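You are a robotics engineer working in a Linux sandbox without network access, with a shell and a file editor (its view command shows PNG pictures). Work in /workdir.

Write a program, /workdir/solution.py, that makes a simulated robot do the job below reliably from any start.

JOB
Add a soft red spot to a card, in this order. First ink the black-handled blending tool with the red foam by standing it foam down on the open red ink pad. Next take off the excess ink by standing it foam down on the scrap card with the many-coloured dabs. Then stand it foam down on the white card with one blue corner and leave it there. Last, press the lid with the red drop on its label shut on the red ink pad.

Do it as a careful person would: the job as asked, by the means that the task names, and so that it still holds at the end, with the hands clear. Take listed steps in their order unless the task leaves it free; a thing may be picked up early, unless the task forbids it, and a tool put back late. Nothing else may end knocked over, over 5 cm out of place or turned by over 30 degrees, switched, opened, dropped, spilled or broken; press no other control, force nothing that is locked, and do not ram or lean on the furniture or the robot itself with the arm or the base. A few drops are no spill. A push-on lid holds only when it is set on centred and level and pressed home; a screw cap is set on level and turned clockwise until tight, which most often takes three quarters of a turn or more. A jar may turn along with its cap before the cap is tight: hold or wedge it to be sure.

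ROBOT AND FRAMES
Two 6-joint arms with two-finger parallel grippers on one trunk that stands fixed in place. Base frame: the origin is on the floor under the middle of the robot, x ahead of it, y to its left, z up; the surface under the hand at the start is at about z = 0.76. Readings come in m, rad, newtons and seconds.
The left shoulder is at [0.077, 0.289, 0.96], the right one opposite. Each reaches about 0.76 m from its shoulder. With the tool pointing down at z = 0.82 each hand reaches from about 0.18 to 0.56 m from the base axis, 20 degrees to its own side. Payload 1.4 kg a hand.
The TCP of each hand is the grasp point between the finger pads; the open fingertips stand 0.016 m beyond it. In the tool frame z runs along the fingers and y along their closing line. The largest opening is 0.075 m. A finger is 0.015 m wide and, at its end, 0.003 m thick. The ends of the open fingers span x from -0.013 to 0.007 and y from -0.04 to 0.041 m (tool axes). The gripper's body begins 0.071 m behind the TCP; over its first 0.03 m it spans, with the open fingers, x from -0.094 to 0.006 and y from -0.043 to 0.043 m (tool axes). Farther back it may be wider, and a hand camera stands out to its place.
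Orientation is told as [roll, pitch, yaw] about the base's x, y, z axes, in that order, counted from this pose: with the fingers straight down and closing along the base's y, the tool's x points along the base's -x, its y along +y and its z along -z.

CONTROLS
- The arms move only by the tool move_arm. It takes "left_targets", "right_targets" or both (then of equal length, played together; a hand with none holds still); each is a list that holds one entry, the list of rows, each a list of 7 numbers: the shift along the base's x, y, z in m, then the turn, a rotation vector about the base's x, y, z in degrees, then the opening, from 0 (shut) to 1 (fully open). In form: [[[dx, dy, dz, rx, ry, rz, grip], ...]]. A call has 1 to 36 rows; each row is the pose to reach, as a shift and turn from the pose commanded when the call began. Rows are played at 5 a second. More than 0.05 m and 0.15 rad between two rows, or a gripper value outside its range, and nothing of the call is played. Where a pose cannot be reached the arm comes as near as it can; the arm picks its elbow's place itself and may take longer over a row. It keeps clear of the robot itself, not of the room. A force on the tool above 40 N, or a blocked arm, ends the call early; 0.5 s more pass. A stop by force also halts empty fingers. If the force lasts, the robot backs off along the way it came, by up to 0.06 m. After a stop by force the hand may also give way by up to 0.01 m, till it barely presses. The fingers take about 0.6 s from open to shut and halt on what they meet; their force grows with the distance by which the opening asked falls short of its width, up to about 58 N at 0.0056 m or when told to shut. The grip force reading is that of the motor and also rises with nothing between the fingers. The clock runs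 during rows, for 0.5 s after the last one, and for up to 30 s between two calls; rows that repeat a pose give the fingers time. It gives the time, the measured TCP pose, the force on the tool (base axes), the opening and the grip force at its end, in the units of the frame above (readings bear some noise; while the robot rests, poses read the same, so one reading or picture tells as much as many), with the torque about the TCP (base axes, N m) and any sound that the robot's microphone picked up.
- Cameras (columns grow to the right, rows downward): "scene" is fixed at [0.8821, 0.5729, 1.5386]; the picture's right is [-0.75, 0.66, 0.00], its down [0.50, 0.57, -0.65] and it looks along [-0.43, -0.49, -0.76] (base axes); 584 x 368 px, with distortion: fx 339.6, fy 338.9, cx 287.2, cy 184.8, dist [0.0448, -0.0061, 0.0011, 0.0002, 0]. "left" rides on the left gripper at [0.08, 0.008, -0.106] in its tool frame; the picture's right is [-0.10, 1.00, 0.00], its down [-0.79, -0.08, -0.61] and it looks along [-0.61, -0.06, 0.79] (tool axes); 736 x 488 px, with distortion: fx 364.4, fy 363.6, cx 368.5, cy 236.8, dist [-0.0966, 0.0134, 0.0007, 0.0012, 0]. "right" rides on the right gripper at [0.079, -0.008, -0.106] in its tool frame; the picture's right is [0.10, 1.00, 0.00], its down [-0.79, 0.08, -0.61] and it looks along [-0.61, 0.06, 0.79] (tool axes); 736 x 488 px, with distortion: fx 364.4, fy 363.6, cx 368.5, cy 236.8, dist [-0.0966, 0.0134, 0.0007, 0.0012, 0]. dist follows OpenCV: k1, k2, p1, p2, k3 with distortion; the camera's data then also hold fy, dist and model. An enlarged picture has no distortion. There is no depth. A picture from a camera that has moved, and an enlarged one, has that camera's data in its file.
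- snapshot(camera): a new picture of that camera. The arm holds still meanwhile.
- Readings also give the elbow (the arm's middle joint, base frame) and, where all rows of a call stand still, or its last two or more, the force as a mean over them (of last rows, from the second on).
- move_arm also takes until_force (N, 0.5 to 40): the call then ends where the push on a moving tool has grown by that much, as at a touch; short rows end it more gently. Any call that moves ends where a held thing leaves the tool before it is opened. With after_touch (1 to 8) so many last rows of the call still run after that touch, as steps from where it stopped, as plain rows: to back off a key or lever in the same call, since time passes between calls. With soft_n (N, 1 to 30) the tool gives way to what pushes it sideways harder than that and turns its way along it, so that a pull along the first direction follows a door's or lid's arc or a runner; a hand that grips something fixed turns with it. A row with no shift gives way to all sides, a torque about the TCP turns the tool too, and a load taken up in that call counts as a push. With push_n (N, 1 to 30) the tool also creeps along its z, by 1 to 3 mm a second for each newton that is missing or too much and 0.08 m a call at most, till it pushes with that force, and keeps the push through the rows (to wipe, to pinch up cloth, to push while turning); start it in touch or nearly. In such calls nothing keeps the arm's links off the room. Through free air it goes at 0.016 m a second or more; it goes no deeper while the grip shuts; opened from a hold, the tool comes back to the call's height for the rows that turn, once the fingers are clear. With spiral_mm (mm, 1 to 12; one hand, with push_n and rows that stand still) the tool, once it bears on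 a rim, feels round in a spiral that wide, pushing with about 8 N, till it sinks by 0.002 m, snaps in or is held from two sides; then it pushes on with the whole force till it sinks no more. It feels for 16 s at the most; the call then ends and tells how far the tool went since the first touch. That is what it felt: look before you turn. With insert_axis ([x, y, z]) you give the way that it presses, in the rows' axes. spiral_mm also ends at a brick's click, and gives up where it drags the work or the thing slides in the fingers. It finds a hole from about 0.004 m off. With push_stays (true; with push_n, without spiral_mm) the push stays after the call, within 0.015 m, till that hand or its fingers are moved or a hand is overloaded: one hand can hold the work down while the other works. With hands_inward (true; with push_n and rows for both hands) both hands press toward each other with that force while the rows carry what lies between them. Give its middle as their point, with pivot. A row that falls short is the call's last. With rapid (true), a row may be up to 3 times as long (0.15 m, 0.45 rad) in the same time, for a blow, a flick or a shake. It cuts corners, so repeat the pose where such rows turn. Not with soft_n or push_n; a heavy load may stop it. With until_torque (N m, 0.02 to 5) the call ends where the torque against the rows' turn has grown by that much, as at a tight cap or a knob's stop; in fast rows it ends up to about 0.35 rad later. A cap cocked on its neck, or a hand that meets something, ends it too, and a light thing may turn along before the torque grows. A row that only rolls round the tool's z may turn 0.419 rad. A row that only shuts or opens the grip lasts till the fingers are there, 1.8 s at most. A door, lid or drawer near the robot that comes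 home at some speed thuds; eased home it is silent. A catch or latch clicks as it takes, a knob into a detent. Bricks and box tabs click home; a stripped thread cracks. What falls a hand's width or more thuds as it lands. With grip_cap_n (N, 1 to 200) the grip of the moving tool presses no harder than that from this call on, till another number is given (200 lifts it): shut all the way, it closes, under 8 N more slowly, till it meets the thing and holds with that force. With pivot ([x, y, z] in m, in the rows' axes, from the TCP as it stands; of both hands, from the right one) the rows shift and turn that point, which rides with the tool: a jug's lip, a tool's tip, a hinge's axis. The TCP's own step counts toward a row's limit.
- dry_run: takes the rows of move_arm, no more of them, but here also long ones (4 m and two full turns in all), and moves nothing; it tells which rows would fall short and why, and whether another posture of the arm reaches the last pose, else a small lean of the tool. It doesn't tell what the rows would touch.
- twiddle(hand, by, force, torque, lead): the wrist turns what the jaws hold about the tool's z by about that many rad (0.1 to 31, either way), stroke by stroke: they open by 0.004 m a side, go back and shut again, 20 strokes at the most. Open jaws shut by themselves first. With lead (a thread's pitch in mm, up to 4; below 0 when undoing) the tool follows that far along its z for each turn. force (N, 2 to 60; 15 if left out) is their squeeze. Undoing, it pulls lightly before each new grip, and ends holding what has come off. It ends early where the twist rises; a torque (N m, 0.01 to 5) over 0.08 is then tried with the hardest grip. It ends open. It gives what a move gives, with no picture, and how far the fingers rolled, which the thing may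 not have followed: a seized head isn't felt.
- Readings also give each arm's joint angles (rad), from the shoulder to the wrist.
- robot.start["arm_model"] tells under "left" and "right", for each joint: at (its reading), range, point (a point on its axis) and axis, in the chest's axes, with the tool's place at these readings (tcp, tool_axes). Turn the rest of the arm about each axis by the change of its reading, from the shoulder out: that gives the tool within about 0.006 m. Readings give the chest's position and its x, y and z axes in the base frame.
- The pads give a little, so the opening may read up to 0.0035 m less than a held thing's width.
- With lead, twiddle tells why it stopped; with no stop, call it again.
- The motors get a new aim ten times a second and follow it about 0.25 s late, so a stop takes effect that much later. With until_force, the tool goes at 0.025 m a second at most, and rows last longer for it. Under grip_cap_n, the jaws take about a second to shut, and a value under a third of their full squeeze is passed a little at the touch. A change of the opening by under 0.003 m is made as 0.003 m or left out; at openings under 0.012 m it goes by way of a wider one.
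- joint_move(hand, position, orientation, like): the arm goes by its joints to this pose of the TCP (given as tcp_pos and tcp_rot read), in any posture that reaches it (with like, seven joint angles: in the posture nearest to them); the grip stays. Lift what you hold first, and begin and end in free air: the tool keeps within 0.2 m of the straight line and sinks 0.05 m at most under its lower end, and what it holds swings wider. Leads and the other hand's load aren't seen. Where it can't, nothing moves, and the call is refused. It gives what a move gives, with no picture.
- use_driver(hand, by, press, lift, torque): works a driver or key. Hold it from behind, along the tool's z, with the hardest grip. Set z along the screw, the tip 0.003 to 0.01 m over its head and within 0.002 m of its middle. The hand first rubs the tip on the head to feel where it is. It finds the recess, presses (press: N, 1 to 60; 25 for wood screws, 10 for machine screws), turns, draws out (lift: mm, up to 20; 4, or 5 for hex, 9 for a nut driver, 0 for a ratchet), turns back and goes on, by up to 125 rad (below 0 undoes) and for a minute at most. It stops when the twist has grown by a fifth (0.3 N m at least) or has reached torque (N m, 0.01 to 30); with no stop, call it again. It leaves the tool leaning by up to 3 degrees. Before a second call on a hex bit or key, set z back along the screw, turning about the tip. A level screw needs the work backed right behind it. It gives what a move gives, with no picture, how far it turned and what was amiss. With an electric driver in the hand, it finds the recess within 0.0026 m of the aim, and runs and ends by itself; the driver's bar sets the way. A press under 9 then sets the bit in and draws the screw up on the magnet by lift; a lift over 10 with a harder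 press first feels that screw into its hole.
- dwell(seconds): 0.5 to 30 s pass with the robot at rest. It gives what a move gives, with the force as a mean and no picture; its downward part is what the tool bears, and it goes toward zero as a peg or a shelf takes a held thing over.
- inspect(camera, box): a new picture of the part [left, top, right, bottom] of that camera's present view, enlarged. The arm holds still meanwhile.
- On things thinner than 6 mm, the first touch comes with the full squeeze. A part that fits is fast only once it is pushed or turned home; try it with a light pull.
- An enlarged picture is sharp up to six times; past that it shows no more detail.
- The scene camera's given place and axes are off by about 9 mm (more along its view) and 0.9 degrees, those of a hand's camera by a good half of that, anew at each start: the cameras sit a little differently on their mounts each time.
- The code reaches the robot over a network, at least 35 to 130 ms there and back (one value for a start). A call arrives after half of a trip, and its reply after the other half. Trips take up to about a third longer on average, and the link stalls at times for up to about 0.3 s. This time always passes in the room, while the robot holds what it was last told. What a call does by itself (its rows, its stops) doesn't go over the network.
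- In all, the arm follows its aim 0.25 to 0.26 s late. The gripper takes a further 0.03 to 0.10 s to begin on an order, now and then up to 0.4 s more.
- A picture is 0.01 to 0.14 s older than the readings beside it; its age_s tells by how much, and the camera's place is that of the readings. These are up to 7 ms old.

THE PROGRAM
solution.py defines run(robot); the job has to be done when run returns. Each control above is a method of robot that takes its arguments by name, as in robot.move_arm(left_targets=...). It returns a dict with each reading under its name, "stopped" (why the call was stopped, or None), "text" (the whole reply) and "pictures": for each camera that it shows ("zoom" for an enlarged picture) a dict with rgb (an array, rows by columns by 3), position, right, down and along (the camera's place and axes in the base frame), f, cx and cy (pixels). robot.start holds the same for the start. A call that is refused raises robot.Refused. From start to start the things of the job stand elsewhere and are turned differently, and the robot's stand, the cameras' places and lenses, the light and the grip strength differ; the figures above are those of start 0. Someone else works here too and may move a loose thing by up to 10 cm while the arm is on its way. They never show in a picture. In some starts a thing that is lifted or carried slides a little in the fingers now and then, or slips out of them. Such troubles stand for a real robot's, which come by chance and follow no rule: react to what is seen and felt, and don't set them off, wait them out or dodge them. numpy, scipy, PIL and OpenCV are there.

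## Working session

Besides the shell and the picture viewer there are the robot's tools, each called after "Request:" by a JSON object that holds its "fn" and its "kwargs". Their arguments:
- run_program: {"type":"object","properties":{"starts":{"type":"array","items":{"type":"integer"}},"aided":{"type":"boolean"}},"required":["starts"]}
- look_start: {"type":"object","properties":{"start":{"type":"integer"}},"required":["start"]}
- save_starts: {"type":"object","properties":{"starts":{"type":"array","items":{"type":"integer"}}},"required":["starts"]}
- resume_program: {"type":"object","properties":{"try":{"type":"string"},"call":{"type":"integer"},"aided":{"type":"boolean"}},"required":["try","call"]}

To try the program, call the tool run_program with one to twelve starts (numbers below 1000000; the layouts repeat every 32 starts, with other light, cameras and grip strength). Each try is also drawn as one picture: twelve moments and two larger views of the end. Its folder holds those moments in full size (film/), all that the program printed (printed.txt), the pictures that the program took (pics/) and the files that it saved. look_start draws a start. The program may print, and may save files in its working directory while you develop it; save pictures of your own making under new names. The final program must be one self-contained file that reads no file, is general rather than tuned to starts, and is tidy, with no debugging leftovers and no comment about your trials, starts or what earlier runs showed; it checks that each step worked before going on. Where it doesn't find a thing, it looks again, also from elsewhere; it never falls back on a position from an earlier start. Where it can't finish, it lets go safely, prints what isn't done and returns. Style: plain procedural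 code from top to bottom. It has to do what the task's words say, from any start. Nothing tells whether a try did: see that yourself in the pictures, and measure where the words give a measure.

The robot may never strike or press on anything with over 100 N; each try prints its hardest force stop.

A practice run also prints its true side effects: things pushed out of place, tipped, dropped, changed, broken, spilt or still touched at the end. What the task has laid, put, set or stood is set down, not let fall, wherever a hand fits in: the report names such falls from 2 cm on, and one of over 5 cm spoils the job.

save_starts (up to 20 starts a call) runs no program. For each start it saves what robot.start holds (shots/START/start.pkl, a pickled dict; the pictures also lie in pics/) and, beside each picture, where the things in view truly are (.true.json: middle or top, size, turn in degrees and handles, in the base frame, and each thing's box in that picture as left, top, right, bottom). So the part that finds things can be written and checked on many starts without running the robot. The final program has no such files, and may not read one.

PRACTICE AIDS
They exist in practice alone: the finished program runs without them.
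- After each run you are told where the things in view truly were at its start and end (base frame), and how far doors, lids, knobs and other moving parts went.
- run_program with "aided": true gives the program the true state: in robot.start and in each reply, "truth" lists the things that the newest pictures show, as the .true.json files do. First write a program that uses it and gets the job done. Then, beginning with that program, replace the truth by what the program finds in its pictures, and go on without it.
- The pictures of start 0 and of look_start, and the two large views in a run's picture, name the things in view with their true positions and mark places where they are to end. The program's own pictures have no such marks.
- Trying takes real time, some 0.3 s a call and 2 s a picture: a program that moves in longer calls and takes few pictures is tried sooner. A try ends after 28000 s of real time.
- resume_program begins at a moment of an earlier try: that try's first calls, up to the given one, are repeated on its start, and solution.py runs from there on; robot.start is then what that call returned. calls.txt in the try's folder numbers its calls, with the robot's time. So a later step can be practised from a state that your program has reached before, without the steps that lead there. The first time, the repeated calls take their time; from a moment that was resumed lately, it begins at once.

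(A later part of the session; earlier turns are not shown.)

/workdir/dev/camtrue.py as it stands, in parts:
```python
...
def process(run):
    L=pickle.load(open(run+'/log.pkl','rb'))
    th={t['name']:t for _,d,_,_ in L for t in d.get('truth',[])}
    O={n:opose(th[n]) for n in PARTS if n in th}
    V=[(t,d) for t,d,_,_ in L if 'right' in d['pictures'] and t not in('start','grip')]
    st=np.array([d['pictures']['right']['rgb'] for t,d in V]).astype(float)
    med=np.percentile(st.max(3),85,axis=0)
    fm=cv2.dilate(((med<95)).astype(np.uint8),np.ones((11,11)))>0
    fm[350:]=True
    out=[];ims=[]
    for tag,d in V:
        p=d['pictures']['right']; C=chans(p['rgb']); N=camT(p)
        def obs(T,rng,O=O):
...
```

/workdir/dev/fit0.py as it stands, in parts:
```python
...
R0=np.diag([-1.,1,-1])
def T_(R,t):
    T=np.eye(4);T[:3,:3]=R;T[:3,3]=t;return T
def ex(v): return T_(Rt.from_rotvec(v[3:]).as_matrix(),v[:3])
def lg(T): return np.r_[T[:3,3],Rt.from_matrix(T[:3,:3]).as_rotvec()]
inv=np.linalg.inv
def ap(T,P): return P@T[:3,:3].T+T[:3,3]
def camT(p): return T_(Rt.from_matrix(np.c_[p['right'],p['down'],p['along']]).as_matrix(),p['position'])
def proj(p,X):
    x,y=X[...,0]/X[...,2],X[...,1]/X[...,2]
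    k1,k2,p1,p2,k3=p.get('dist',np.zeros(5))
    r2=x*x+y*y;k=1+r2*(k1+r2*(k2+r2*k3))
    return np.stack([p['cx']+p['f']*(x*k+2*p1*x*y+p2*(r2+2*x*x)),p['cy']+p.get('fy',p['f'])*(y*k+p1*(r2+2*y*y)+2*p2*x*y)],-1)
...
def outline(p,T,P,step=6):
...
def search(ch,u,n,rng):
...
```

```bash
cd /workdir; python3 - <<'E'
s=open('dev/camtrue.py').read()
s=s.replace("V=[(t,d) for t,d,_,_ in L if","V=[(t,{**L[i-1][1],**d}) for i,(t,d,_,_) in enumerate(L) if")
open('dev/camtrue.py','w').write(s)
import pickle
L=pickle.load(open('runs/005_start1/log.pkl','rb'))
print([(k,v) for k,v in L[3][1].items() if k not in('truth','pictures')])
E
export OMP_NUM_THREADS=1; time ( (python3 dev/camtrue.py runs/005_start{1,2,8} &  python3 dev/camtrue.py runs/005_start{13,24,29}; wait) )
python3 - <<'E'
import sys; sys.path.insert(0,'/workdir/dev')
from fit0 import *
R,am,O=pickle.load(open('/workdir/runs/005_start13/true.pkl','rb'))
for v in R:
    print('%-7s'%v['tag'],v['n'],round(v['e'],2),((v['T']-v['N'])[:3,3]*1000).round(1),np.degrees(Rt.from_matrix(v['T'][:3,:3]@v['N'][:3,:3].T).as_rotvec()).round(2))
E
```

```text
[('stopped', None), ('text', 'taken'), ('taken', '')]
survey  203 0.19 [-2.8  2.7  2.7] [-1.08  0.16  1.23]
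S       133 0.11 [-2.8  6.4 -0.2] [-0.73  0.88  0.95]
S       81 0.1 [-2.6  7.5  0.1] [-0.81  1.03  0.83]
T       160 0.13 [-5.4  2.7 -0.2] [-1.26  0.39  0.73]
T       171 0.16 [-5.3  3.1  0.5] [-1.25  0.39  0.8 ]
T       175 0.11 [-3.3  3.4  2.2] [-1.04  0.3   1.3 ]
W       104 0.13 [-5.3  1.1 -0.6] [-1.45  0.37  0.75]
W       109 0.1 [-7.   1.7 -1.2] [-1.59  0.09  0.44]
P       241 0.17 [-4.9  1.2  1.5] [-1.77  0.12  0.6 ]
P       143 0.25 [-3.5  0.8  4.1] [-1.3   0.04  1.26]
P       140 0.17 [-3.4  3.9  0.8] [-1.17 -0.04  1.69]
P       146 0.23 [1.7 5.8 0.4] [-1.25  0.7   1.43]
P       176 0.24 [-3.2  1.6  3.5] [-1.34  0.09  1.19]
P       149 0.24 [-2.8 -2.7  4.5] [-1.26 -0.14  1.21]
P       71 0.13 [-6.4  0.2  7.5] [-2.4  -1.62  0.96]
L       91 0.16 [ 3.3 -9.1  4.8] [-0.44  0.5   1.42]
L       67 0.08 [-1.7 -6.9  6.1] [-1.12 -0.52  1.29]
L       74 0.08 [-1.8 -6.9  5.7] [-1.14 -0.59  1.28]
L       80 0.07 [-1.8 -6.8  5.3] [-1.15 -0.59  1.28]
L       77 0.09 [-1.4 -6.5  4.4] [-1.04 -0.53  1.42]
Ls      79 0.09 [-2.4 -5.6  4.4] [-1.13 -0.54  1.62]
Ls      77 0.11 [-2.1 -5.3  4.7] [-1.05 -0.54  1.44]
Ls      75 0.07 [-1.2 -7.4  5.2] [-1.04 -0.51  1.26]
Ls      75 0.1 [-1.9 -6.2  5.3] [-1.02 -0.64  1.43]
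Ls      72 0.08 [-1.  -6.9  5.7] [-0.91 -0.71  1.23]
L       146 0.2 [-5.2 -4.1  3.6] [-1.51 -0.17  1.5 ]
survey  201 0.24 [-3.   3.4  2.3] [-1.07  0.15  1.46]
real	0m33.180s
user	0m58.055s
sys	0m2.008s
```

```bash
cd /workdir; cat > dev/errmodel.py <<'E'
import sys; sys.path.insert(0,'dev')
from fit0 import *
J=[0,1,3,4,5,6]
def fk(am,q,full=False):
    T=np.eye(4);ax=[]
    for j in J:
        a=np.array(am['axis'][j]);p=np.array(am['point'][j])+[0,0,.96]
        ax.append((ap(T,p),T[:3,:3]@a))
        R=Rt.from_rotvec(a*(q[j]-am['at'][j])).as_matrix(); T=T@T_(R,p-R@p)
    F=T@T_(Rt.from_matrix(np.array(am['tool_axes']).T).as_matrix(),np.array(am['tcp'])+[0,0,.96])
    return (F,ax) if full else F
for s in [1,2,8,13,24,29]:
    R,am,O=pickle.load(open(f'runs/005_start{s}/true.pkl','rb'))
    for i,v in enumerate(R):
        v['H']=T_(Rt.from_euler('xyz',v['rot']).as_matrix()@R0,v['pos'])
        v['dir']=np.sign(v['q']-R[i-1]['q'])[J] if i else np.zeros(6)
        v['F'],v['ax']=fk(am,v['q'],True)
    print('== start',s,'fk err mm',np.max([np.linalg.norm((v['F']-v['H'])[:3,3]) for v in R])*1000,'raw rms',np.sqrt(np.mean([lg(inv(v['N'])@v['T'])**2 for v in R],0))*[1000,1000,1000,57,57,57])
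    R=[v for v in R if v['n']>60 and v['e']<.35]
    for name,use in [('off+mount',[1,0,0,0]),('+grav',[1,1,0,0]),('+backlash',[1,1,1,0]),('+base',[1,1,1,1])]:
        def res(x):
            o=[]
            for v in R:
                com=ap(v['F'],np.array([-.03,0,-.12]))
                tau=np.array([np.cross(com-p,[0,0,-1.])@a for p,a in v['ax']])
                dq=x[:6]+use[1]*x[12:18]*tau+use[2]*x[18:24]*v['dir']
                q=v['q'].copy();q[J]+=dq
                T=ex(x[24:30]*use[3])@fk(am,q)@inv(v['F'])@v['N']@ex(x[6:12])
                e=lg(inv(v['F'])@v['T']@inv(T)@v['F'])
                o.append(e*[1000,1000,1000,300,300,300])
            return np.r_[np.concatenate(o),x[:6]/.04,x[6:9]/.005,x[9:12]/.008,x[12:18]/.1,x[18:24]/.01,x[24:]/.01]
        r=least_squares(res,np.zeros(30),loss='soft_l1')
        e=r.fun[:6*len(R)].reshape(-1,6)*[1,1,1,.19,.19,.19]
        x=r.x
        print('%-10s'%name,'rms',np.sqrt((e**2).mean(0)).round(2),'max',abs(e).max(0).round(1))
        if name=='+backlash': print('    off',np.degrees(x[:6]).round(1),'mount',(x[6:12]*[1000,1000,1000,57,57,57]).round(1),'grav',np.degrees(x[12:18]).round(1),'bl',np.degrees(x[18:24]).round(2))
E
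python3 dev/errmodel.py
```

```text
== start 1 fk err mm 0.8213475944640933 raw rms [4.5899 9.673  9.7135 1.335  0.7375 2.3378]
off+mount  rms [1.46 1.54 0.9  0.26 0.37 0.16] max [3.5 3.2 2.4 0.8 1.  0.4]
+grav      rms [1.35 1.49 0.92 0.26 0.37 0.16] max [3.  3.3 2.7 0.8 1.  0.3]
+backlash  rms [1.28 1.18 1.03 0.28 0.34 0.12] max [3.  2.3 3.1 0.8 0.9 0.4]
    off [-1.4 -1.2  1.2 -0.7 -2.2  0.1] mount [-2.2 -2.4 -8.5 -0.1  0.2  0.2] grav [-0.   1.6  0.5 -2.7 -1.4 -0. ] bl [-0.14 -0.05  0.01 -0.04  0.01 -0.03]
+base      rms [0.78 0.72 0.87 0.24 0.35 0.12] max [2.6 1.7 2.9 0.9 0.9 0.4]
== start 2 fk err mm 0.8835665930798515 raw rms [ 3.7643  3.9684 10.487   1.2283  0.8376  2.9345]
off+mount  rms [0.9  1.28 1.25 0.43 0.3  0.2 ] max [2.4 3.7 2.  1.7 0.8 0.4]
+grav      rms [0.81 1.3  1.03 0.4  0.28 0.2 ] max [2.2 3.6 2.1 1.5 0.8 0.4]
+backlash  rms [0.75 1.05 1.   0.38 0.26 0.15] max [1.8 3.3 1.9 1.4 0.7 0.4]
    off [ 0.9  0.6 -1.3 -0.2  2.5 -1. ] mount [  4.7  -0.8 -10.8  -0.5  -0.3  -0.4] grav [ 0.  -1.1  4.8 -2.5 -1.1 -0.1] bl [-0.12 -0.05 -0.02 -0.1  -0.01 -0.08]
+base      rms [0.66 0.8  0.8  0.38 0.25 0.12] max [1.8 2.1 1.9 1.4 0.7 0.3]
== start 8 fk err mm 0.8441229967505355 raw rms [10.2614  2.6389  8.4414  1.723   3.0994  4.3492]
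off+mount  rms [1.48 3.42 2.93 0.64 0.31 0.18] max [ 2.2 10.3  4.4  2.7  1.1  0.4]
+grav      rms [1.22 3.23 1.18 0.47 0.4  0.17] max [2.2 9.  2.8 1.7 1.3 0.4]
+backlash  rms [1.26 3.04 1.1  0.47 0.38 0.13] max [2.9 8.2 2.3 1.6 1.4 0.3]
    off [ 0.2  5.3 -4.9  2.5  1.6 -4.8] mount [ 3.3 -4.7  5.7 -0.3  0.3  0. ] grav [-0.  -7.3  6.4 -0.4 -1.2  0. ] bl [-0.09 -0.04 -0.03 -0.14  0.02 -0.07]
+base      rms [0.76 1.12 0.67 0.56 0.22 0.11] max [1.9 3.9 1.6 2.3 0.8 0.3]
== start 13 fk err mm 0.7012035843423565 raw rms [3.1984 2.3924 6.1508 0.9728 0.404  1.4979]
off+mount  rms [1.43 1.6  0.92 0.35 0.35 0.17] max [5.3 4.7 1.8 1.1 1.5 0.4]
+grav      rms [1.42 1.62 0.74 0.36 0.33 0.17] max [5.6 4.6 1.5 1.1 1.4 0.5]
+backlash  rms [1.45 1.44 0.68 0.37 0.32 0.11] max [6.1 4.4 1.8 1.2 1.4 0.3]
    off [ 0.   0.9 -1.   0.2  1.1 -1.2] mount [ 6.6 -2.  -6.1  0.1  0.1 -0.1] grav [-0.  -1.   1.8  0.5 -2.   0. ] bl [-0.09 -0.05  0.   -0.08 -0.03 -0.08]
+base      rms [1.34 0.63 0.55 0.32 0.37 0.1 ] max [5.9 1.8 1.5 1.1 1.8 0.2]
== start 24 fk err mm 1.120238200222015 raw rms [9.1195 3.0259 5.1912 0.6397 3.1034 4.3435]
off+mount  rms [1.4  2.69 2.46 0.26 0.33 0.2 ] max [3.1 6.5 4.5 0.9 0.7 0.6]
+grav      rms [1.24 2.58 1.26 0.27 0.32 0.2 ] max [2.6 6.1 2.2 0.9 0.7 0.6]
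+backlash  rms [1.13 2.5  1.12 0.29 0.28 0.14] max [2.4 6.  2.  0.9 0.6 0.4]
    off [ 0.3  2.3 -4.1  1.6  0.9 -4.9] mount [ 4.  -7.  -3.3 -0.4  0.2 -0. ] grav [-0.  -4.   9.1 -1.2  1.8  0. ] bl [-0.05  0.02 -0.06 -0.17 -0.02 -0.13]
+base      rms [0.67 0.65 0.64 0.24 0.25 0.13] max [1.5 1.5 1.8 0.9 0.6 0.3]
== start 29 fk err mm 1.0882867692894873 raw rms [7.849  1.7042 2.9727 0.6272 2.626  1.9008]
off+mount  rms [0.85 1.26 1.64 0.33 0.31 0.22] max [2.6 3.1 3.7 1.4 0.8 0.5]
+grav      rms [0.88 1.37 1.45 0.32 0.31 0.22] max [2.3 3.7 3.6 1.3 0.8 0.5]
+backlash  rms [0.87 1.11 1.45 0.32 0.3  0.2 ] max [2.1 3.3 3.6 1.3 0.8 0.5]
    off [-0.2  0.3 -0.9 -0.9  1.   2.8] mount [ 3.7  0.7 -0.  -0.1 -0.   0. ] grav [ 0.  -0.7  5.4 -3.9 -0.1  0. ] bl [-0.1  -0.02 -0.03 -0.03 -0.03 -0.09]
+base      rms [0.91 0.79 0.88 0.33 0.29 0.14] max [2.8 2.6 2.4 1.6 0.9 0.4]
```

```bash
cd /workdir
python3 - <<'E'
import sys; sys.path.insert(0,'/workdir/dev')
from fit0 import *
rows=[]
for s in [1,2,8,13]:
    L=pickle.load(open(f'runs/005_start{s}/log.pkl','rb'))
    V=[(t,d['pictures']['right']['rgb']) for t,d,_,_ in L if 'right' in d['pictures']]
    a=V[-3][1][165:265]; c=V[-1][1][165:265]
    r=np.hstack([a[:,225:315],a[:,425:515],c[:,320:420]])
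    rows.append(cv2.resize((255*(r/255.)**.6).astype(np.uint8),None,fx=2.7,fy=2.7,interpolation=cv2.INTER_CUBIC))
cv2.imwrite('/tmp/m.png',np.vstack([np.hstack(rows[:2]),np.hstack(rows[2:])])[...,::-1])
E
```

```text
(no output)
```

View /tmp/m.png

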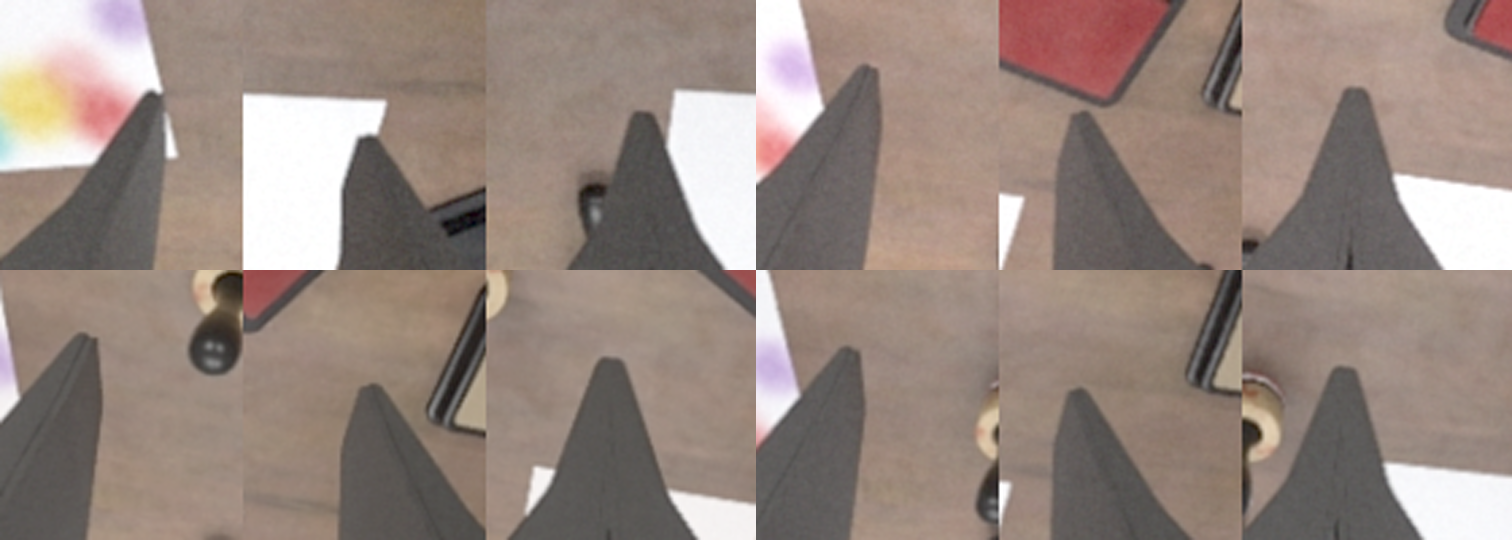

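```bash
cd /workdir; cat > dev/tips.py <<'E'
import sys; sys.path.insert(0,'dev')
from fit0 import *
def tips(rgbs):
    r=np.median([gaussian_filter(a[...,0].astype(float),.7) for a in rgbs],0)
    out=[]
    for x0,x1 in((200,368),(400,560)):
        w=r[140:300,x0:x1]
        fin=np.percentile(w[-40:],20); bg=np.median(w[:40])
        m=(w<(fin+bg)/2+3).astype(np.uint8)
        n,l=cv2.connectedComponents(m); k=np.bincount(l[-1][l[-1]>0]).argmax()
        ys,xs=np.nonzero(l==k); t=ys<=ys.min()+2
        out.append([xs[t].mean()+x0,ys.min()+140-.5])
    return np.array(out)
def unproj(p,uv):
    K=np.array([[p['f'],0,p['cx']],[0,p['fy'],p['cy']],[0,0,1]])
    x=cv2.undistortPoints(uv.reshape(-1,1,2).astype(float),K,p['dist'])[:,0]
    return np.c_[x,np.ones(len(x))]
if __name__=='__main__':
  A=[]
  for s in range(40):
    d=pickle.load(open(f'shots/{s}/start.pkl','rb'))
    for h in('right','left'):
        p=d['pictures'][h]; H=T_(Rt.from_euler('xyz',d[h+'_tcp_rot']).as_matrix()@R0,d[h+'_tcp_pos']); M=inv(H)@camT(p)
        try: t=tips([p['rgb']])
        except Exception: continue
        r=unproj(p,t)@M[:3,:3].T
        r=r/np.hypot(r[:,0],r[:,2])[:,None]
        dist=.0766/(r[1,1]-r[0,1]); X=M[:3,3]+dist*r.mean(0)
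        ok=np.linalg.norm(r[0,[0,2]]-r[1,[0,2]])<.012
        if ok:A.append(X*1000)
  A=np.array(A);print(len(A),np.median(A,0),A.mean(0),A.std(0))
  for s in [1,2,8,13,24,29]:
    L=pickle.load(open(f'runs/005_start{s}/log.pkl','rb'))
    V=[d['pictures']['right'] for t,d,_,_ in L if 'right' in d['pictures']]
    p=V[0];d=L[0][1];h='right';H=T_(Rt.from_euler('xyz',d[h+'_tcp_rot']).as_matrix()@R0,d[h+'_tcp_pos']); M=inv(H)@camT(p)
    for sl in (slice(0,4),slice(4,14)):
        t=tips([v['rgb'] for v in V[sl]]); r=unproj(p,t)@M[:3,:3].T
        r=r/np.hypot(r[:,0],r[:,2])[:,None]
        dist=.0766/(r[1,1]-r[0,1]); X=M[:3,3]+dist*r.mean(0)
        print(s,t.round(1).ravel(),(X*1000).round(1),'cam-frame shift',((np.array([.004,0,.016])-X)@M[:3,:3]*1000).round(1))
E
python3 dev/tips.py
cat > dev/tooldim.py <<'E'
import sys; sys.path.insert(0,'dev')
from fit0 import *
L=pickle.load(open('runs/004_start0/log.pkl','rb'))
views={t:d['pictures']['zoom'] for t,d,_,_ in L if 'zoom' in d['pictures']}
def ring(r,z,n=48):
    t=np.arange(n)*2*np.pi/n; return np.c_[r*np.cos(t),r*np.sin(t),np.full(n,z)]
ZS=np.array([46,52,58,63,67,70,73,75.5,77.2])
def parts(x):
    rw,z0,z1,rf=x[:4]/1000; prof=x[4:]/1000
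    return dict(top=ring(rw,z1),low=ring(rw,z0),foot=ring(rf,z1),foam=ring(.016,0),bulb=np.vstack([ring(r,z/1000) for r,z in zip(prof,ZS)]+[ring(.001,.078)]))
x0=np.array([15.5,9.5,27,8.5,5.6,7,8,8.5,8.5,8,6.7,4.8,2.7]);x=x0.copy()
P=[views['toolsidez'],views['tooltopz']]
Ts=[]
for p,c,zc in zip(P,[(365,189),(362,238)],[.027,.027]):
    N=camT(p); N[:3,:3]=Rt.from_rotvec(np.radians([.5,.6,1.2])).as_matrix()@N[:3,:3]
    d=N[:3,:3]@np.array([(c[0]-p['cx'])/p['f'],(c[1]-p['cy'])/p['f'],1]); X=N[:3,3]+d*(0.76+zc-N[2,3])/d[2]
    Ts.append(inv(N)@ex([X[0],X[1],.76,0,0,0]))
T0=[t.copy() for t in Ts]
G=[gaussian_filter(p['rgb'][...,0].astype(float),.8) for p in P]
for rng in [14,10,8,6,4,3,2,2]:
    obs=[]
    for vi,(p,T) in enumerate(zip(P,Ts)):
        cam=inv(T)[:3,3]
        for k,pts in parts(x).items():
            I,J,W,u,n=outline(p,T,pts); S=pts[I]
            near=(S[:,:2]@cam[:2])/np.linalg.norm(S[:,:2],axis=1)/np.linalg.norm(cam[:2])
            d,g=search(G[vi]*(1 if k in('top','low','foam') else -1),u,n,rng if k!='foam' else min(rng,5))
            m=(g>3)&{'top':near>-.6,'low':near>.35,'foot':near>0,'foam':near>.4,'bulb':(I>=48)|(abs(near)<.3)}[k]
            obs.append((vi,k,I[m],J[m],W[m],(u+n*d[:,None])[m],n[m]))
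    def res(v):
        ps=parts(v[:len(x)]); o=[]
        for vi,k,I,J,W,q,n in obs:
            o.append(((proj(P[vi],ap(Ts[vi]@ex(v[len(x)+6*vi:][:6]),ps[k][I]*(1-W)+ps[k][J]*W))-q)*n).sum(1))
        for vi in range(2): o.append(lg(inv(T0[vi])@Ts[vi]@ex(v[len(x)+6*vi:][:6]))*[10,10,10,30,30,300])
        return np.concatenate(o+[(v[:len(x)]-x0)*np.r_[20,np.full(len(x)-1,.5)]])
    r=least_squares(res,np.r_[x,np.zeros(12)],loss='cauchy',f_scale=0.3*rng,x_scale='jac')
    x=r.x[:len(x)]; Ts=[T@ex(r.x[len(x)+6*i:][:6]) for i,T in enumerate(Ts)]
print(x.round(2),np.median(abs(r.fun)),[lg(inv(a)@b)*[1e3,1e3,1e3,57,57,57] for a,b in zip(T0,Ts)])
ims=[]
for p,T in zip(P,Ts):
    im=(255*(p['rgb']/255.)**0.55).astype(np.uint8).copy()
    for k,pts in parts(x).items():
        for a in outline(p,T,pts)[3]: cv2.circle(im,tuple(np.round(a).astype(int)),1,(0,255,0),-1)
    ims.append(im[:484,200:540])
cv2.imwrite('/tmp/m.png',np.hstack(ims)[...,::-1])
E
python3 dev/tooldim.py
```

```text
46 [ 5.771  -0.0435 14.1461] [ 6.7562  0.5362 14.2321] [5.3774 3.6243 7.1593]
1 [280.9 197.5 471.4 214.5] [ 0.8  3.5 15.7] cam-frame shift [-3.2 -3.  -1.9]
1 [280.9 197.5 470.8 214.5] [ 0.6  3.4 16.1] cam-frame shift [-3.1 -2.9 -2.4]
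2 [265.4 188.5 455.4 205.5] [ 3.1 -2.6 18.8] cam-frame shift [ 2.7  1.2 -2.6]
2 [265.1 188.5 455.6 205.5] [ 3.3 -2.7 18.5] cam-frame shift [ 2.7  1.2 -2.2]
8 [255.2 187.5 472.4 206.5] [12.7 -1.4  2.6] cam-frame shift [ 0.6 -1.3 15.9]
8 [255.7 187.5 472.6 206.5] [12.6 -1.3  2.7] cam-frame shift [ 0.5 -1.3 15.8]
13 [258.2 192.5 454.  208.5] [ 4.  -4.1 14.2] cam-frame shift [ 4.  -0.8  1.7]
13 [258.4 192.5 454.3 208.5] [ 4.1 -4.  14.1] cam-frame shift [ 3.9 -0.8  1.8]
24 [263.9 194.5 460.1 212.5] [ 5.1 -2.6 13.4] cam-frame shift [ 2.5 -0.5  2.9]
24 [264.  194.5 460.4 212.5] [ 5.2 -2.5 13.3] cam-frame shift [ 2.4 -0.5  3. ]
29 [262.2 187.5 467.1 204.5] [10.4 -1.5  9.7] cam-frame shift [0.9 1.3 9. ]
29 [262.1 187.5 467.2 205.5] [10.4 -1.5  9.4] cam-frame shift [0.9 1.1 9.2]
[15.69  6.48 24.36  8.93  5.26  7.    7.75  8.59  9.08  9.15  8.75  7.71  2.7 ] 0.3608472500147432 [array([13.3016,  0.9624, -2.3279,  0.5489, -2.0371, -0.0035]), array([ 4.4411,  0.1492, -8.4639, -0.1697, -0.2946,  0.0002])]
```

View /tmp/m.png

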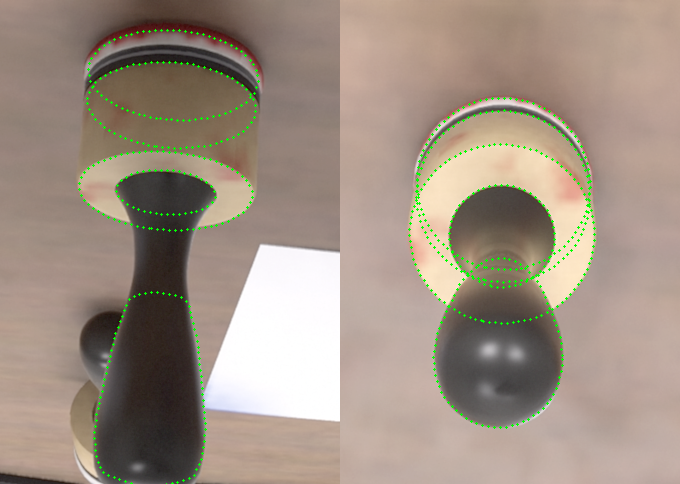

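```bash
cd /workdir; cat > dev/tooldim2.py <<'E'
import sys; sys.path.insert(0,'dev')
from fit0 import *
def ring(r,z,n=48):
    t=np.arange(n)*2*np.pi/n; return np.c_[r*np.cos(t),r*np.sin(t),np.full(n,z)]
ZS=np.array([46,52,58,63,67,70,73,75.5,77.2,78]);PR=np.array([5.2,6.7,7.7,8.6,9,9,8.2,6.4,3.8,.5])
def parts(x):
    rw,z0,z1,rf,dz,sc=x[:6]
    return dict(top=ring(rw/1000,z1/1000),low=ring(rw/1000,z0/1000),foot=ring(rf/1000,z1/1000),bulb=np.vstack([ring(r*sc/9000,(z+dz)/1000) for r,z in zip(PR,ZS)]))
for s in [1,2,8,13,24,29]:
    L=pickle.load(open(f'runs/005_start{s}/log.pkl','rb')); R,am,O=pickle.load(open(f'runs/005_start{s}/true.pkl','rb'))
    V=[d['pictures']['right'] for t,d,_,_ in L if 'right' in d['pictures'] and t not in('start','grip')]
    c=[t for t in L[0][1]['truth'] if t['name']=='blending tool for red ink'][0]['centre']
    P=[p for p,r in zip(V,R) if r['tag']=='T']; Tc=[r['T'] for r in R if r['tag']=='T']
    G=[gaussian_filter(p['rgb'][...,0].astype(float),.7) for p in P]
    x0=np.array([15.6,8.5,26,8.9,0,9,0,0]);x=x0.copy()
    pose=lambda x,T:inv(T)@ex([c[0]+x[6]/1000,c[1]+x[7]/1000,.76,0,0,0])
    for rng in [5,4,3,2,2]:
        obs=[]
        for vi,(p,T) in enumerate(zip(P,Tc)):
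            T=pose(x,T);cam=inv(T)[:3,3]
            for k,pts in parts(x).items():
                I,J,W,u,n=outline(p,T,pts,2); S=pts[I]
                near=(S[:,:2]@cam[:2])/np.linalg.norm(S[:,:2],axis=1)/np.linalg.norm(cam[:2])
                d,g=search(G[vi]*(1 if k in('top','low','foam') else -1),u,n,rng)
                m=(g>3)&{'top':near>-.6,'low':near>.35,'foot':near>0,'bulb':(I>=48)|(abs(near)<.3)}[k]
                obs.append((vi,k,I[m],J[m],W[m],(u+n*d[:,None])[m],n[m]))
        def res(v):
            ps=parts(v)
            return np.concatenate([((proj(P[vi],ap(pose(v,Tc[vi]),ps[k][I]*(1-W)+ps[k][J]*W))-q)*n).sum(1) for vi,k,I,J,W,q,n in obs]+[(v-x0)*.1])
        r=least_squares(res,x,loss='cauchy',f_scale=0.25*rng);x=r.x
    print(s,x.round(2),np.median(abs(r.fun)).round(2))
E
python3 dev/tooldim2.py
cat > dev/fingshape.py <<'E'
import sys; sys.path.insert(0,'dev')
from fit0 import *
from tips import *
ims=[]
for s in [8,2]:
    L=pickle.load(open(f'runs/005_start{s}/log.pkl','rb'))
    V=[d['pictures']['right'] for t,d,_,_ in L if 'right' in d['pictures']]
    p=V[0];d=L[0][1];h='right';H=T_(Rt.from_euler('xyz',d[h+'_tcp_rot']).as_matrix()@R0,d[h+'_tcp_pos']); M=inv(H)@camT(p)
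    t=tips([v['rgb'] for v in V[:4]]); r=unproj(p,t)@M[:3,:3].T
    r=r/np.hypot(r[:,0],r[:,2])[:,None]
    dist=.0776/(r[1,1]-r[0,1]); X=M[:3,3]+dist*r.mean(0); M[:3,3]+=np.array([.0048,0,.016])-X
    F=np.array([[.005,0,.016],[.005,.0025,.016],[-.004,0,.016],[-.062,0,-.03],[-.075,0,-.07],[.006,.031,-.045],[.006,.031,-.07],[.006,0,-.07]])
    B=np.array([[.006,y,z] for y in(-.07,.07) for z in(-.047,-.075)])
    for p,g in zip(V[-3:],[.0375,.01875,0]):
        im=(255*(p['rgb']/255.)**0.55).astype(np.uint8).copy()
        for sg in(1,-1):
            u=proj(p,ap(inv(M),(F+[0,g,0])*[1,sg,1]))
            cv2.polylines(im,[cv2.convexHull(u.astype(np.int32))],True,(0,255,0))
        cv2.polylines(im,[cv2.convexHull(proj(p,ap(inv(M),B)).astype(np.int32))],True,(255,255,0))
        ims.append(im[150:])
cv2.imwrite('/tmp/m.png',np.vstack([np.hstack([ims[i],ims[i+3]]) for i in range(3)])[...,::-1])
E
python3 dev/fingshape.py
```

```text
1 [15.07  8.72 24.44  8.34 -1.33  8.56 -0.64 -0.93] 0.41
2 [15.21  3.44 26.78  8.34  1.76  8.67 -1.01 -0.88] 0.35
8 [15.19  9.12 25.53  8.51  0.79  8.73 -0.25 -0.56] 0.17
13 [15.29  1.85 24.99  8.38 -0.18  8.56 -0.14 -0.27] 0.23
24 [15.25  2.26 25.59  8.42  0.55  8.69 -0.36 -0.35] 0.29
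29 [15.26  1.85 24.98  8.53  0.24  8.66 -0.43 -0.44] 0.22
```

View /tmp/m.png

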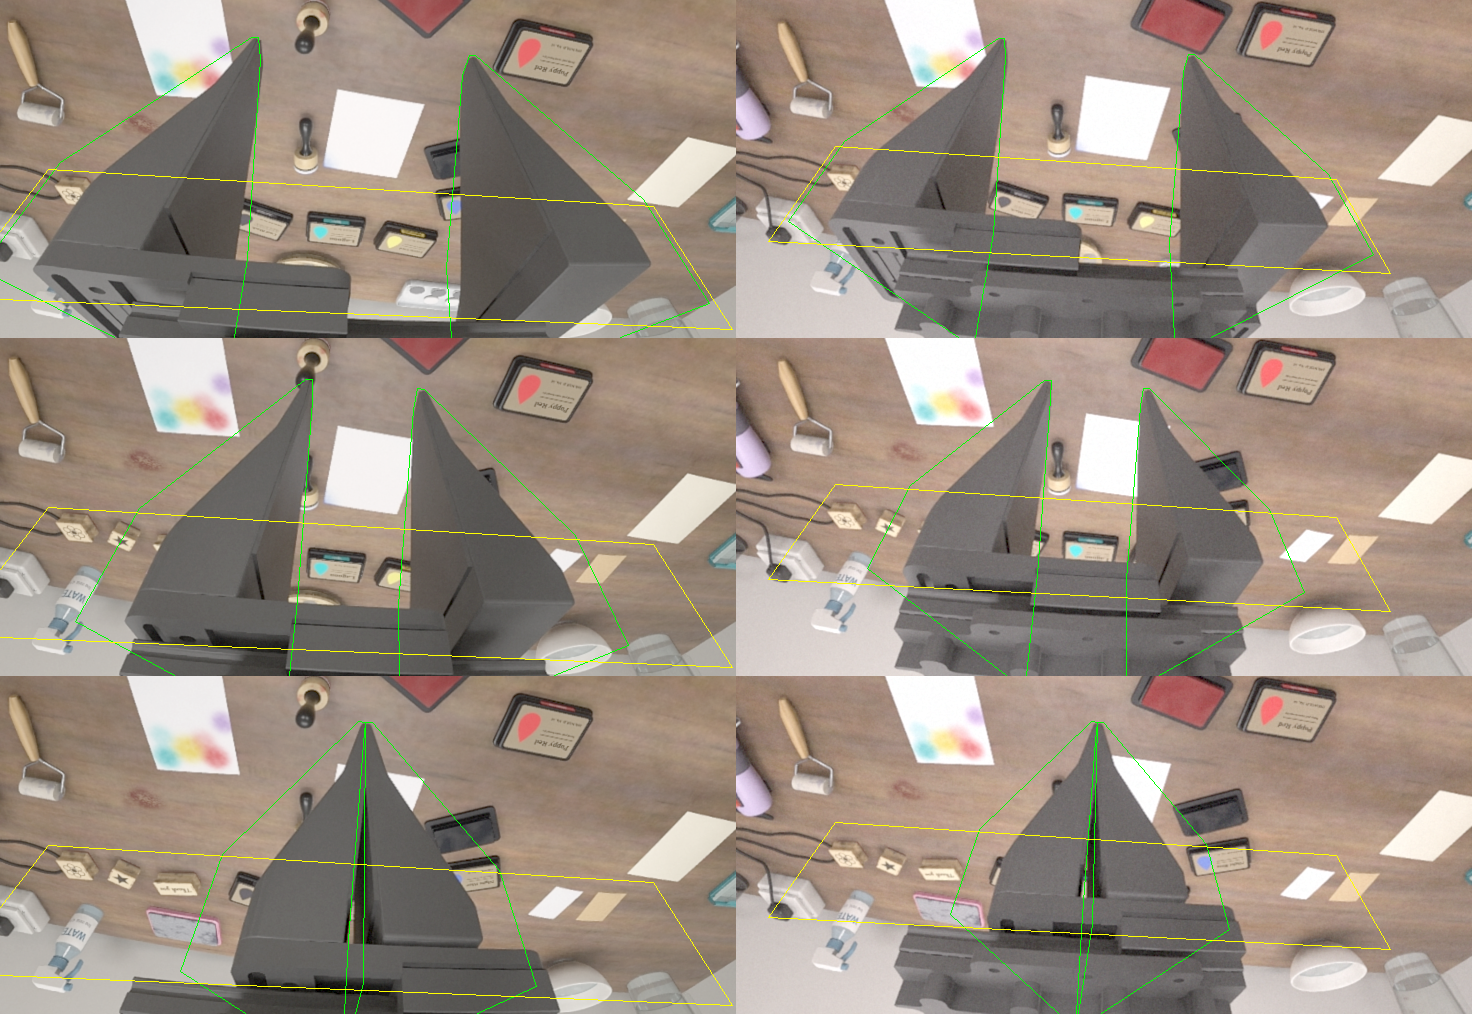

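```bash
cd /workdir
cat > dev/cols.py <<'E'
import sys; sys.path.insert(0,'dev')
from fit0 import *
S={}
for s in [1,2,8,13,24,29]:
    L=pickle.load(open(f'runs/005_start{s}/log.pkl','rb')); R,am,O=pickle.load(open(f'runs/005_start{s}/true.pkl','rb'))
    V=[d['pictures']['right'] for t,d,_,_ in L if 'right' in d['pictures'] and t not in('start','grip')]
    c=[t for t in L[0][1]['truth'] if t['name']=='blending tool for red ink'][0]['centre']
    O['tool']=ex([c[0],c[1],.76,0,0,0]); O['w']=np.eye(4)
    for p,r in zip(V,R):
        f=cv2.GaussianBlur(p['rgb'].astype(np.float32),(0,0),1); ref=np.median(f[:250].reshape(-1,3),0)
        S.setdefault('ref',[]).append(np.r_[ref,ref])
        cam=r['T'][:3,3]-O['tool'][:3,3];cam[2]=0;cam/=np.linalg.norm(cam)
        for k,o,X in [('felt','red ink pad',[0,0,.0155]),('flange','red ink pad',[0,.031,.0047]),('flange','red ink pad',[0,-.031,.0047]),('lab','red ink pad lid',[0,.022,.014]),('drop+','red ink pad lid',[.024,0,.014]),('drop-','red ink pad lid',[-.024,0,.014]),('rim','red ink pad lid',[0,.0305,.013]),
           ('white','white card with a blue corner',[0,0,0]),('cream','cream card',[0,0,0]),('blue','w',O['white card with a blue corner'][:3,3]+[.063,-.048,0]),('woodtop','tool',cam*.012+[0,0,.0253]),('woodside','tool',cam*.0152+[0,0,.017]),('bulb','tool',[0,0,.062]),('foam','tool',cam*.016+[0,0,.002]),
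           ('table','w',[.4,-.14,.76]),('table','w',[.3,-.4,.76]),('table','w',[.5,-.08,.76]),('table','w',[.25,-.1,.76])]:
            X=ap(inv(r['T'])@O[o],np.array(X)); 
            if X[2]<.05 or np.abs(X[:2]/X[2]).max()>1.3: continue
            u=proj(p,X).round().astype(int)
            if 0<=u[0]<736 and 0<=u[1]<350 and (u[1]<190+max(0,250-u[0],u[0]-480)*.8 or 290<u[0]<440): S.setdefault(k,[]).append(np.r_[f[u[1],u[0]],ref])
for k,v in S.items():
    v=np.array(v); pc=lambda a:np.percentile(a,[3,50,97]).round(2)
    print('%-8s'%k,len(v),np.median(v[:,:3],0).round(),'R/G',pc(v[:,0]/v[:,1]),'B/G',pc(v[:,2]/v[:,1]),'G/ref',pc(v[:,1]/v[:,4]),'R/ref',pc(v[:,0]/v[:,3]))
E
python3 dev/cols.py
```

```text
ref      162 [109.  85.  68.] R/G [1.22 1.29 1.38] B/G [0.77 0.81 0.84] G/ref [1. 1. 1.] R/ref [1. 1. 1.]
felt     64 [110.  38.  37.] R/G [2.78 3.   3.15] B/G [0.95 1.   1.04] G/ref [0.39 0.44 0.48] R/ref [0.92 1.01 1.07]
flange   127 [36. 34. 34.] R/G [0.98 1.08 2.96] B/G [0.97 1.03 1.07] G/ref [0.3  0.4  0.55] R/ref [0.24 0.33 0.97]
lab      108 [143. 121.  94.] R/G [1.11 1.17 1.23] B/G [0.75 0.78 0.8 ] G/ref [1.06 1.45 1.62] R/ref [0.99 1.29 1.43]
drop+    116 [226.  55.  57.] R/G [3.57 4.15 4.53] B/G [0.99 1.04 1.07] G/ref [0.52 0.64 0.8 ] R/ref [1.84 2.04 2.23]
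drop-    106 [126. 109.  85.] R/G [1.11 1.17 1.23] B/G [0.75 0.78 0.8 ] G/ref [0.8  1.34 1.57] R/ref [0.75 1.19 1.4 ]
rim      110 [32. 29. 27.] R/G [0.98 1.12 1.3 ] B/G [0.8  0.96 1.06] G/ref [0.21 0.33 0.53] R/ref [0.17 0.28 0.51]
white    70 [252. 249. 248.] R/G [0.99 1.   1.04] B/G [0.98 1.   1.03] G/ref [2.46 2.9  3.35] R/ref [1.83 2.22 2.56]
cream    15 [239. 225. 200.] R/G [1.   1.05 1.08] B/G [0.89 0.91 0.94] G/ref [2.49 2.58 2.75] R/ref [1.86 2.04 2.21]
blue     53 [201. 210. 240.] R/G [0.91 0.96 1.01] B/G [1.01 1.14 1.2 ] G/ref [2.12 2.4  2.74] R/ref [1.58 1.79 2.01]
woodtop  51 [174. 141. 102.] R/G [1.17 1.22 1.34] B/G [0.69 0.73 0.76] G/ref [1.42 1.69 2.16] R/ref [1.46 1.59 1.91]
woodside 51 [99. 77. 51.] R/G [1.23 1.32 2.06] B/G [0.62 0.65 0.7 ] G/ref [0.51 0.92 1.11] R/ref [0.7  0.92 1.08]
bulb     48 [17. 13. 11.] R/G [1.02 1.23 1.6 ] B/G [0.71 0.9  1.  ] G/ref [0.09 0.15 0.49] R/ref [0.1  0.15 0.39]
foam     50 [75. 46. 39.] R/G [1.27 1.63 2.34] B/G [0.77 0.87 0.95] G/ref [0.31 0.55 0.9 ] R/ref [0.51 0.66 0.91]
table    319 [103.  80.  65.] R/G [1.09 1.27 1.4 ] B/G [0.73 0.81 1.03] G/ref [0.31 0.96 1.59] R/ref [0.25 0.96 1.44]
```

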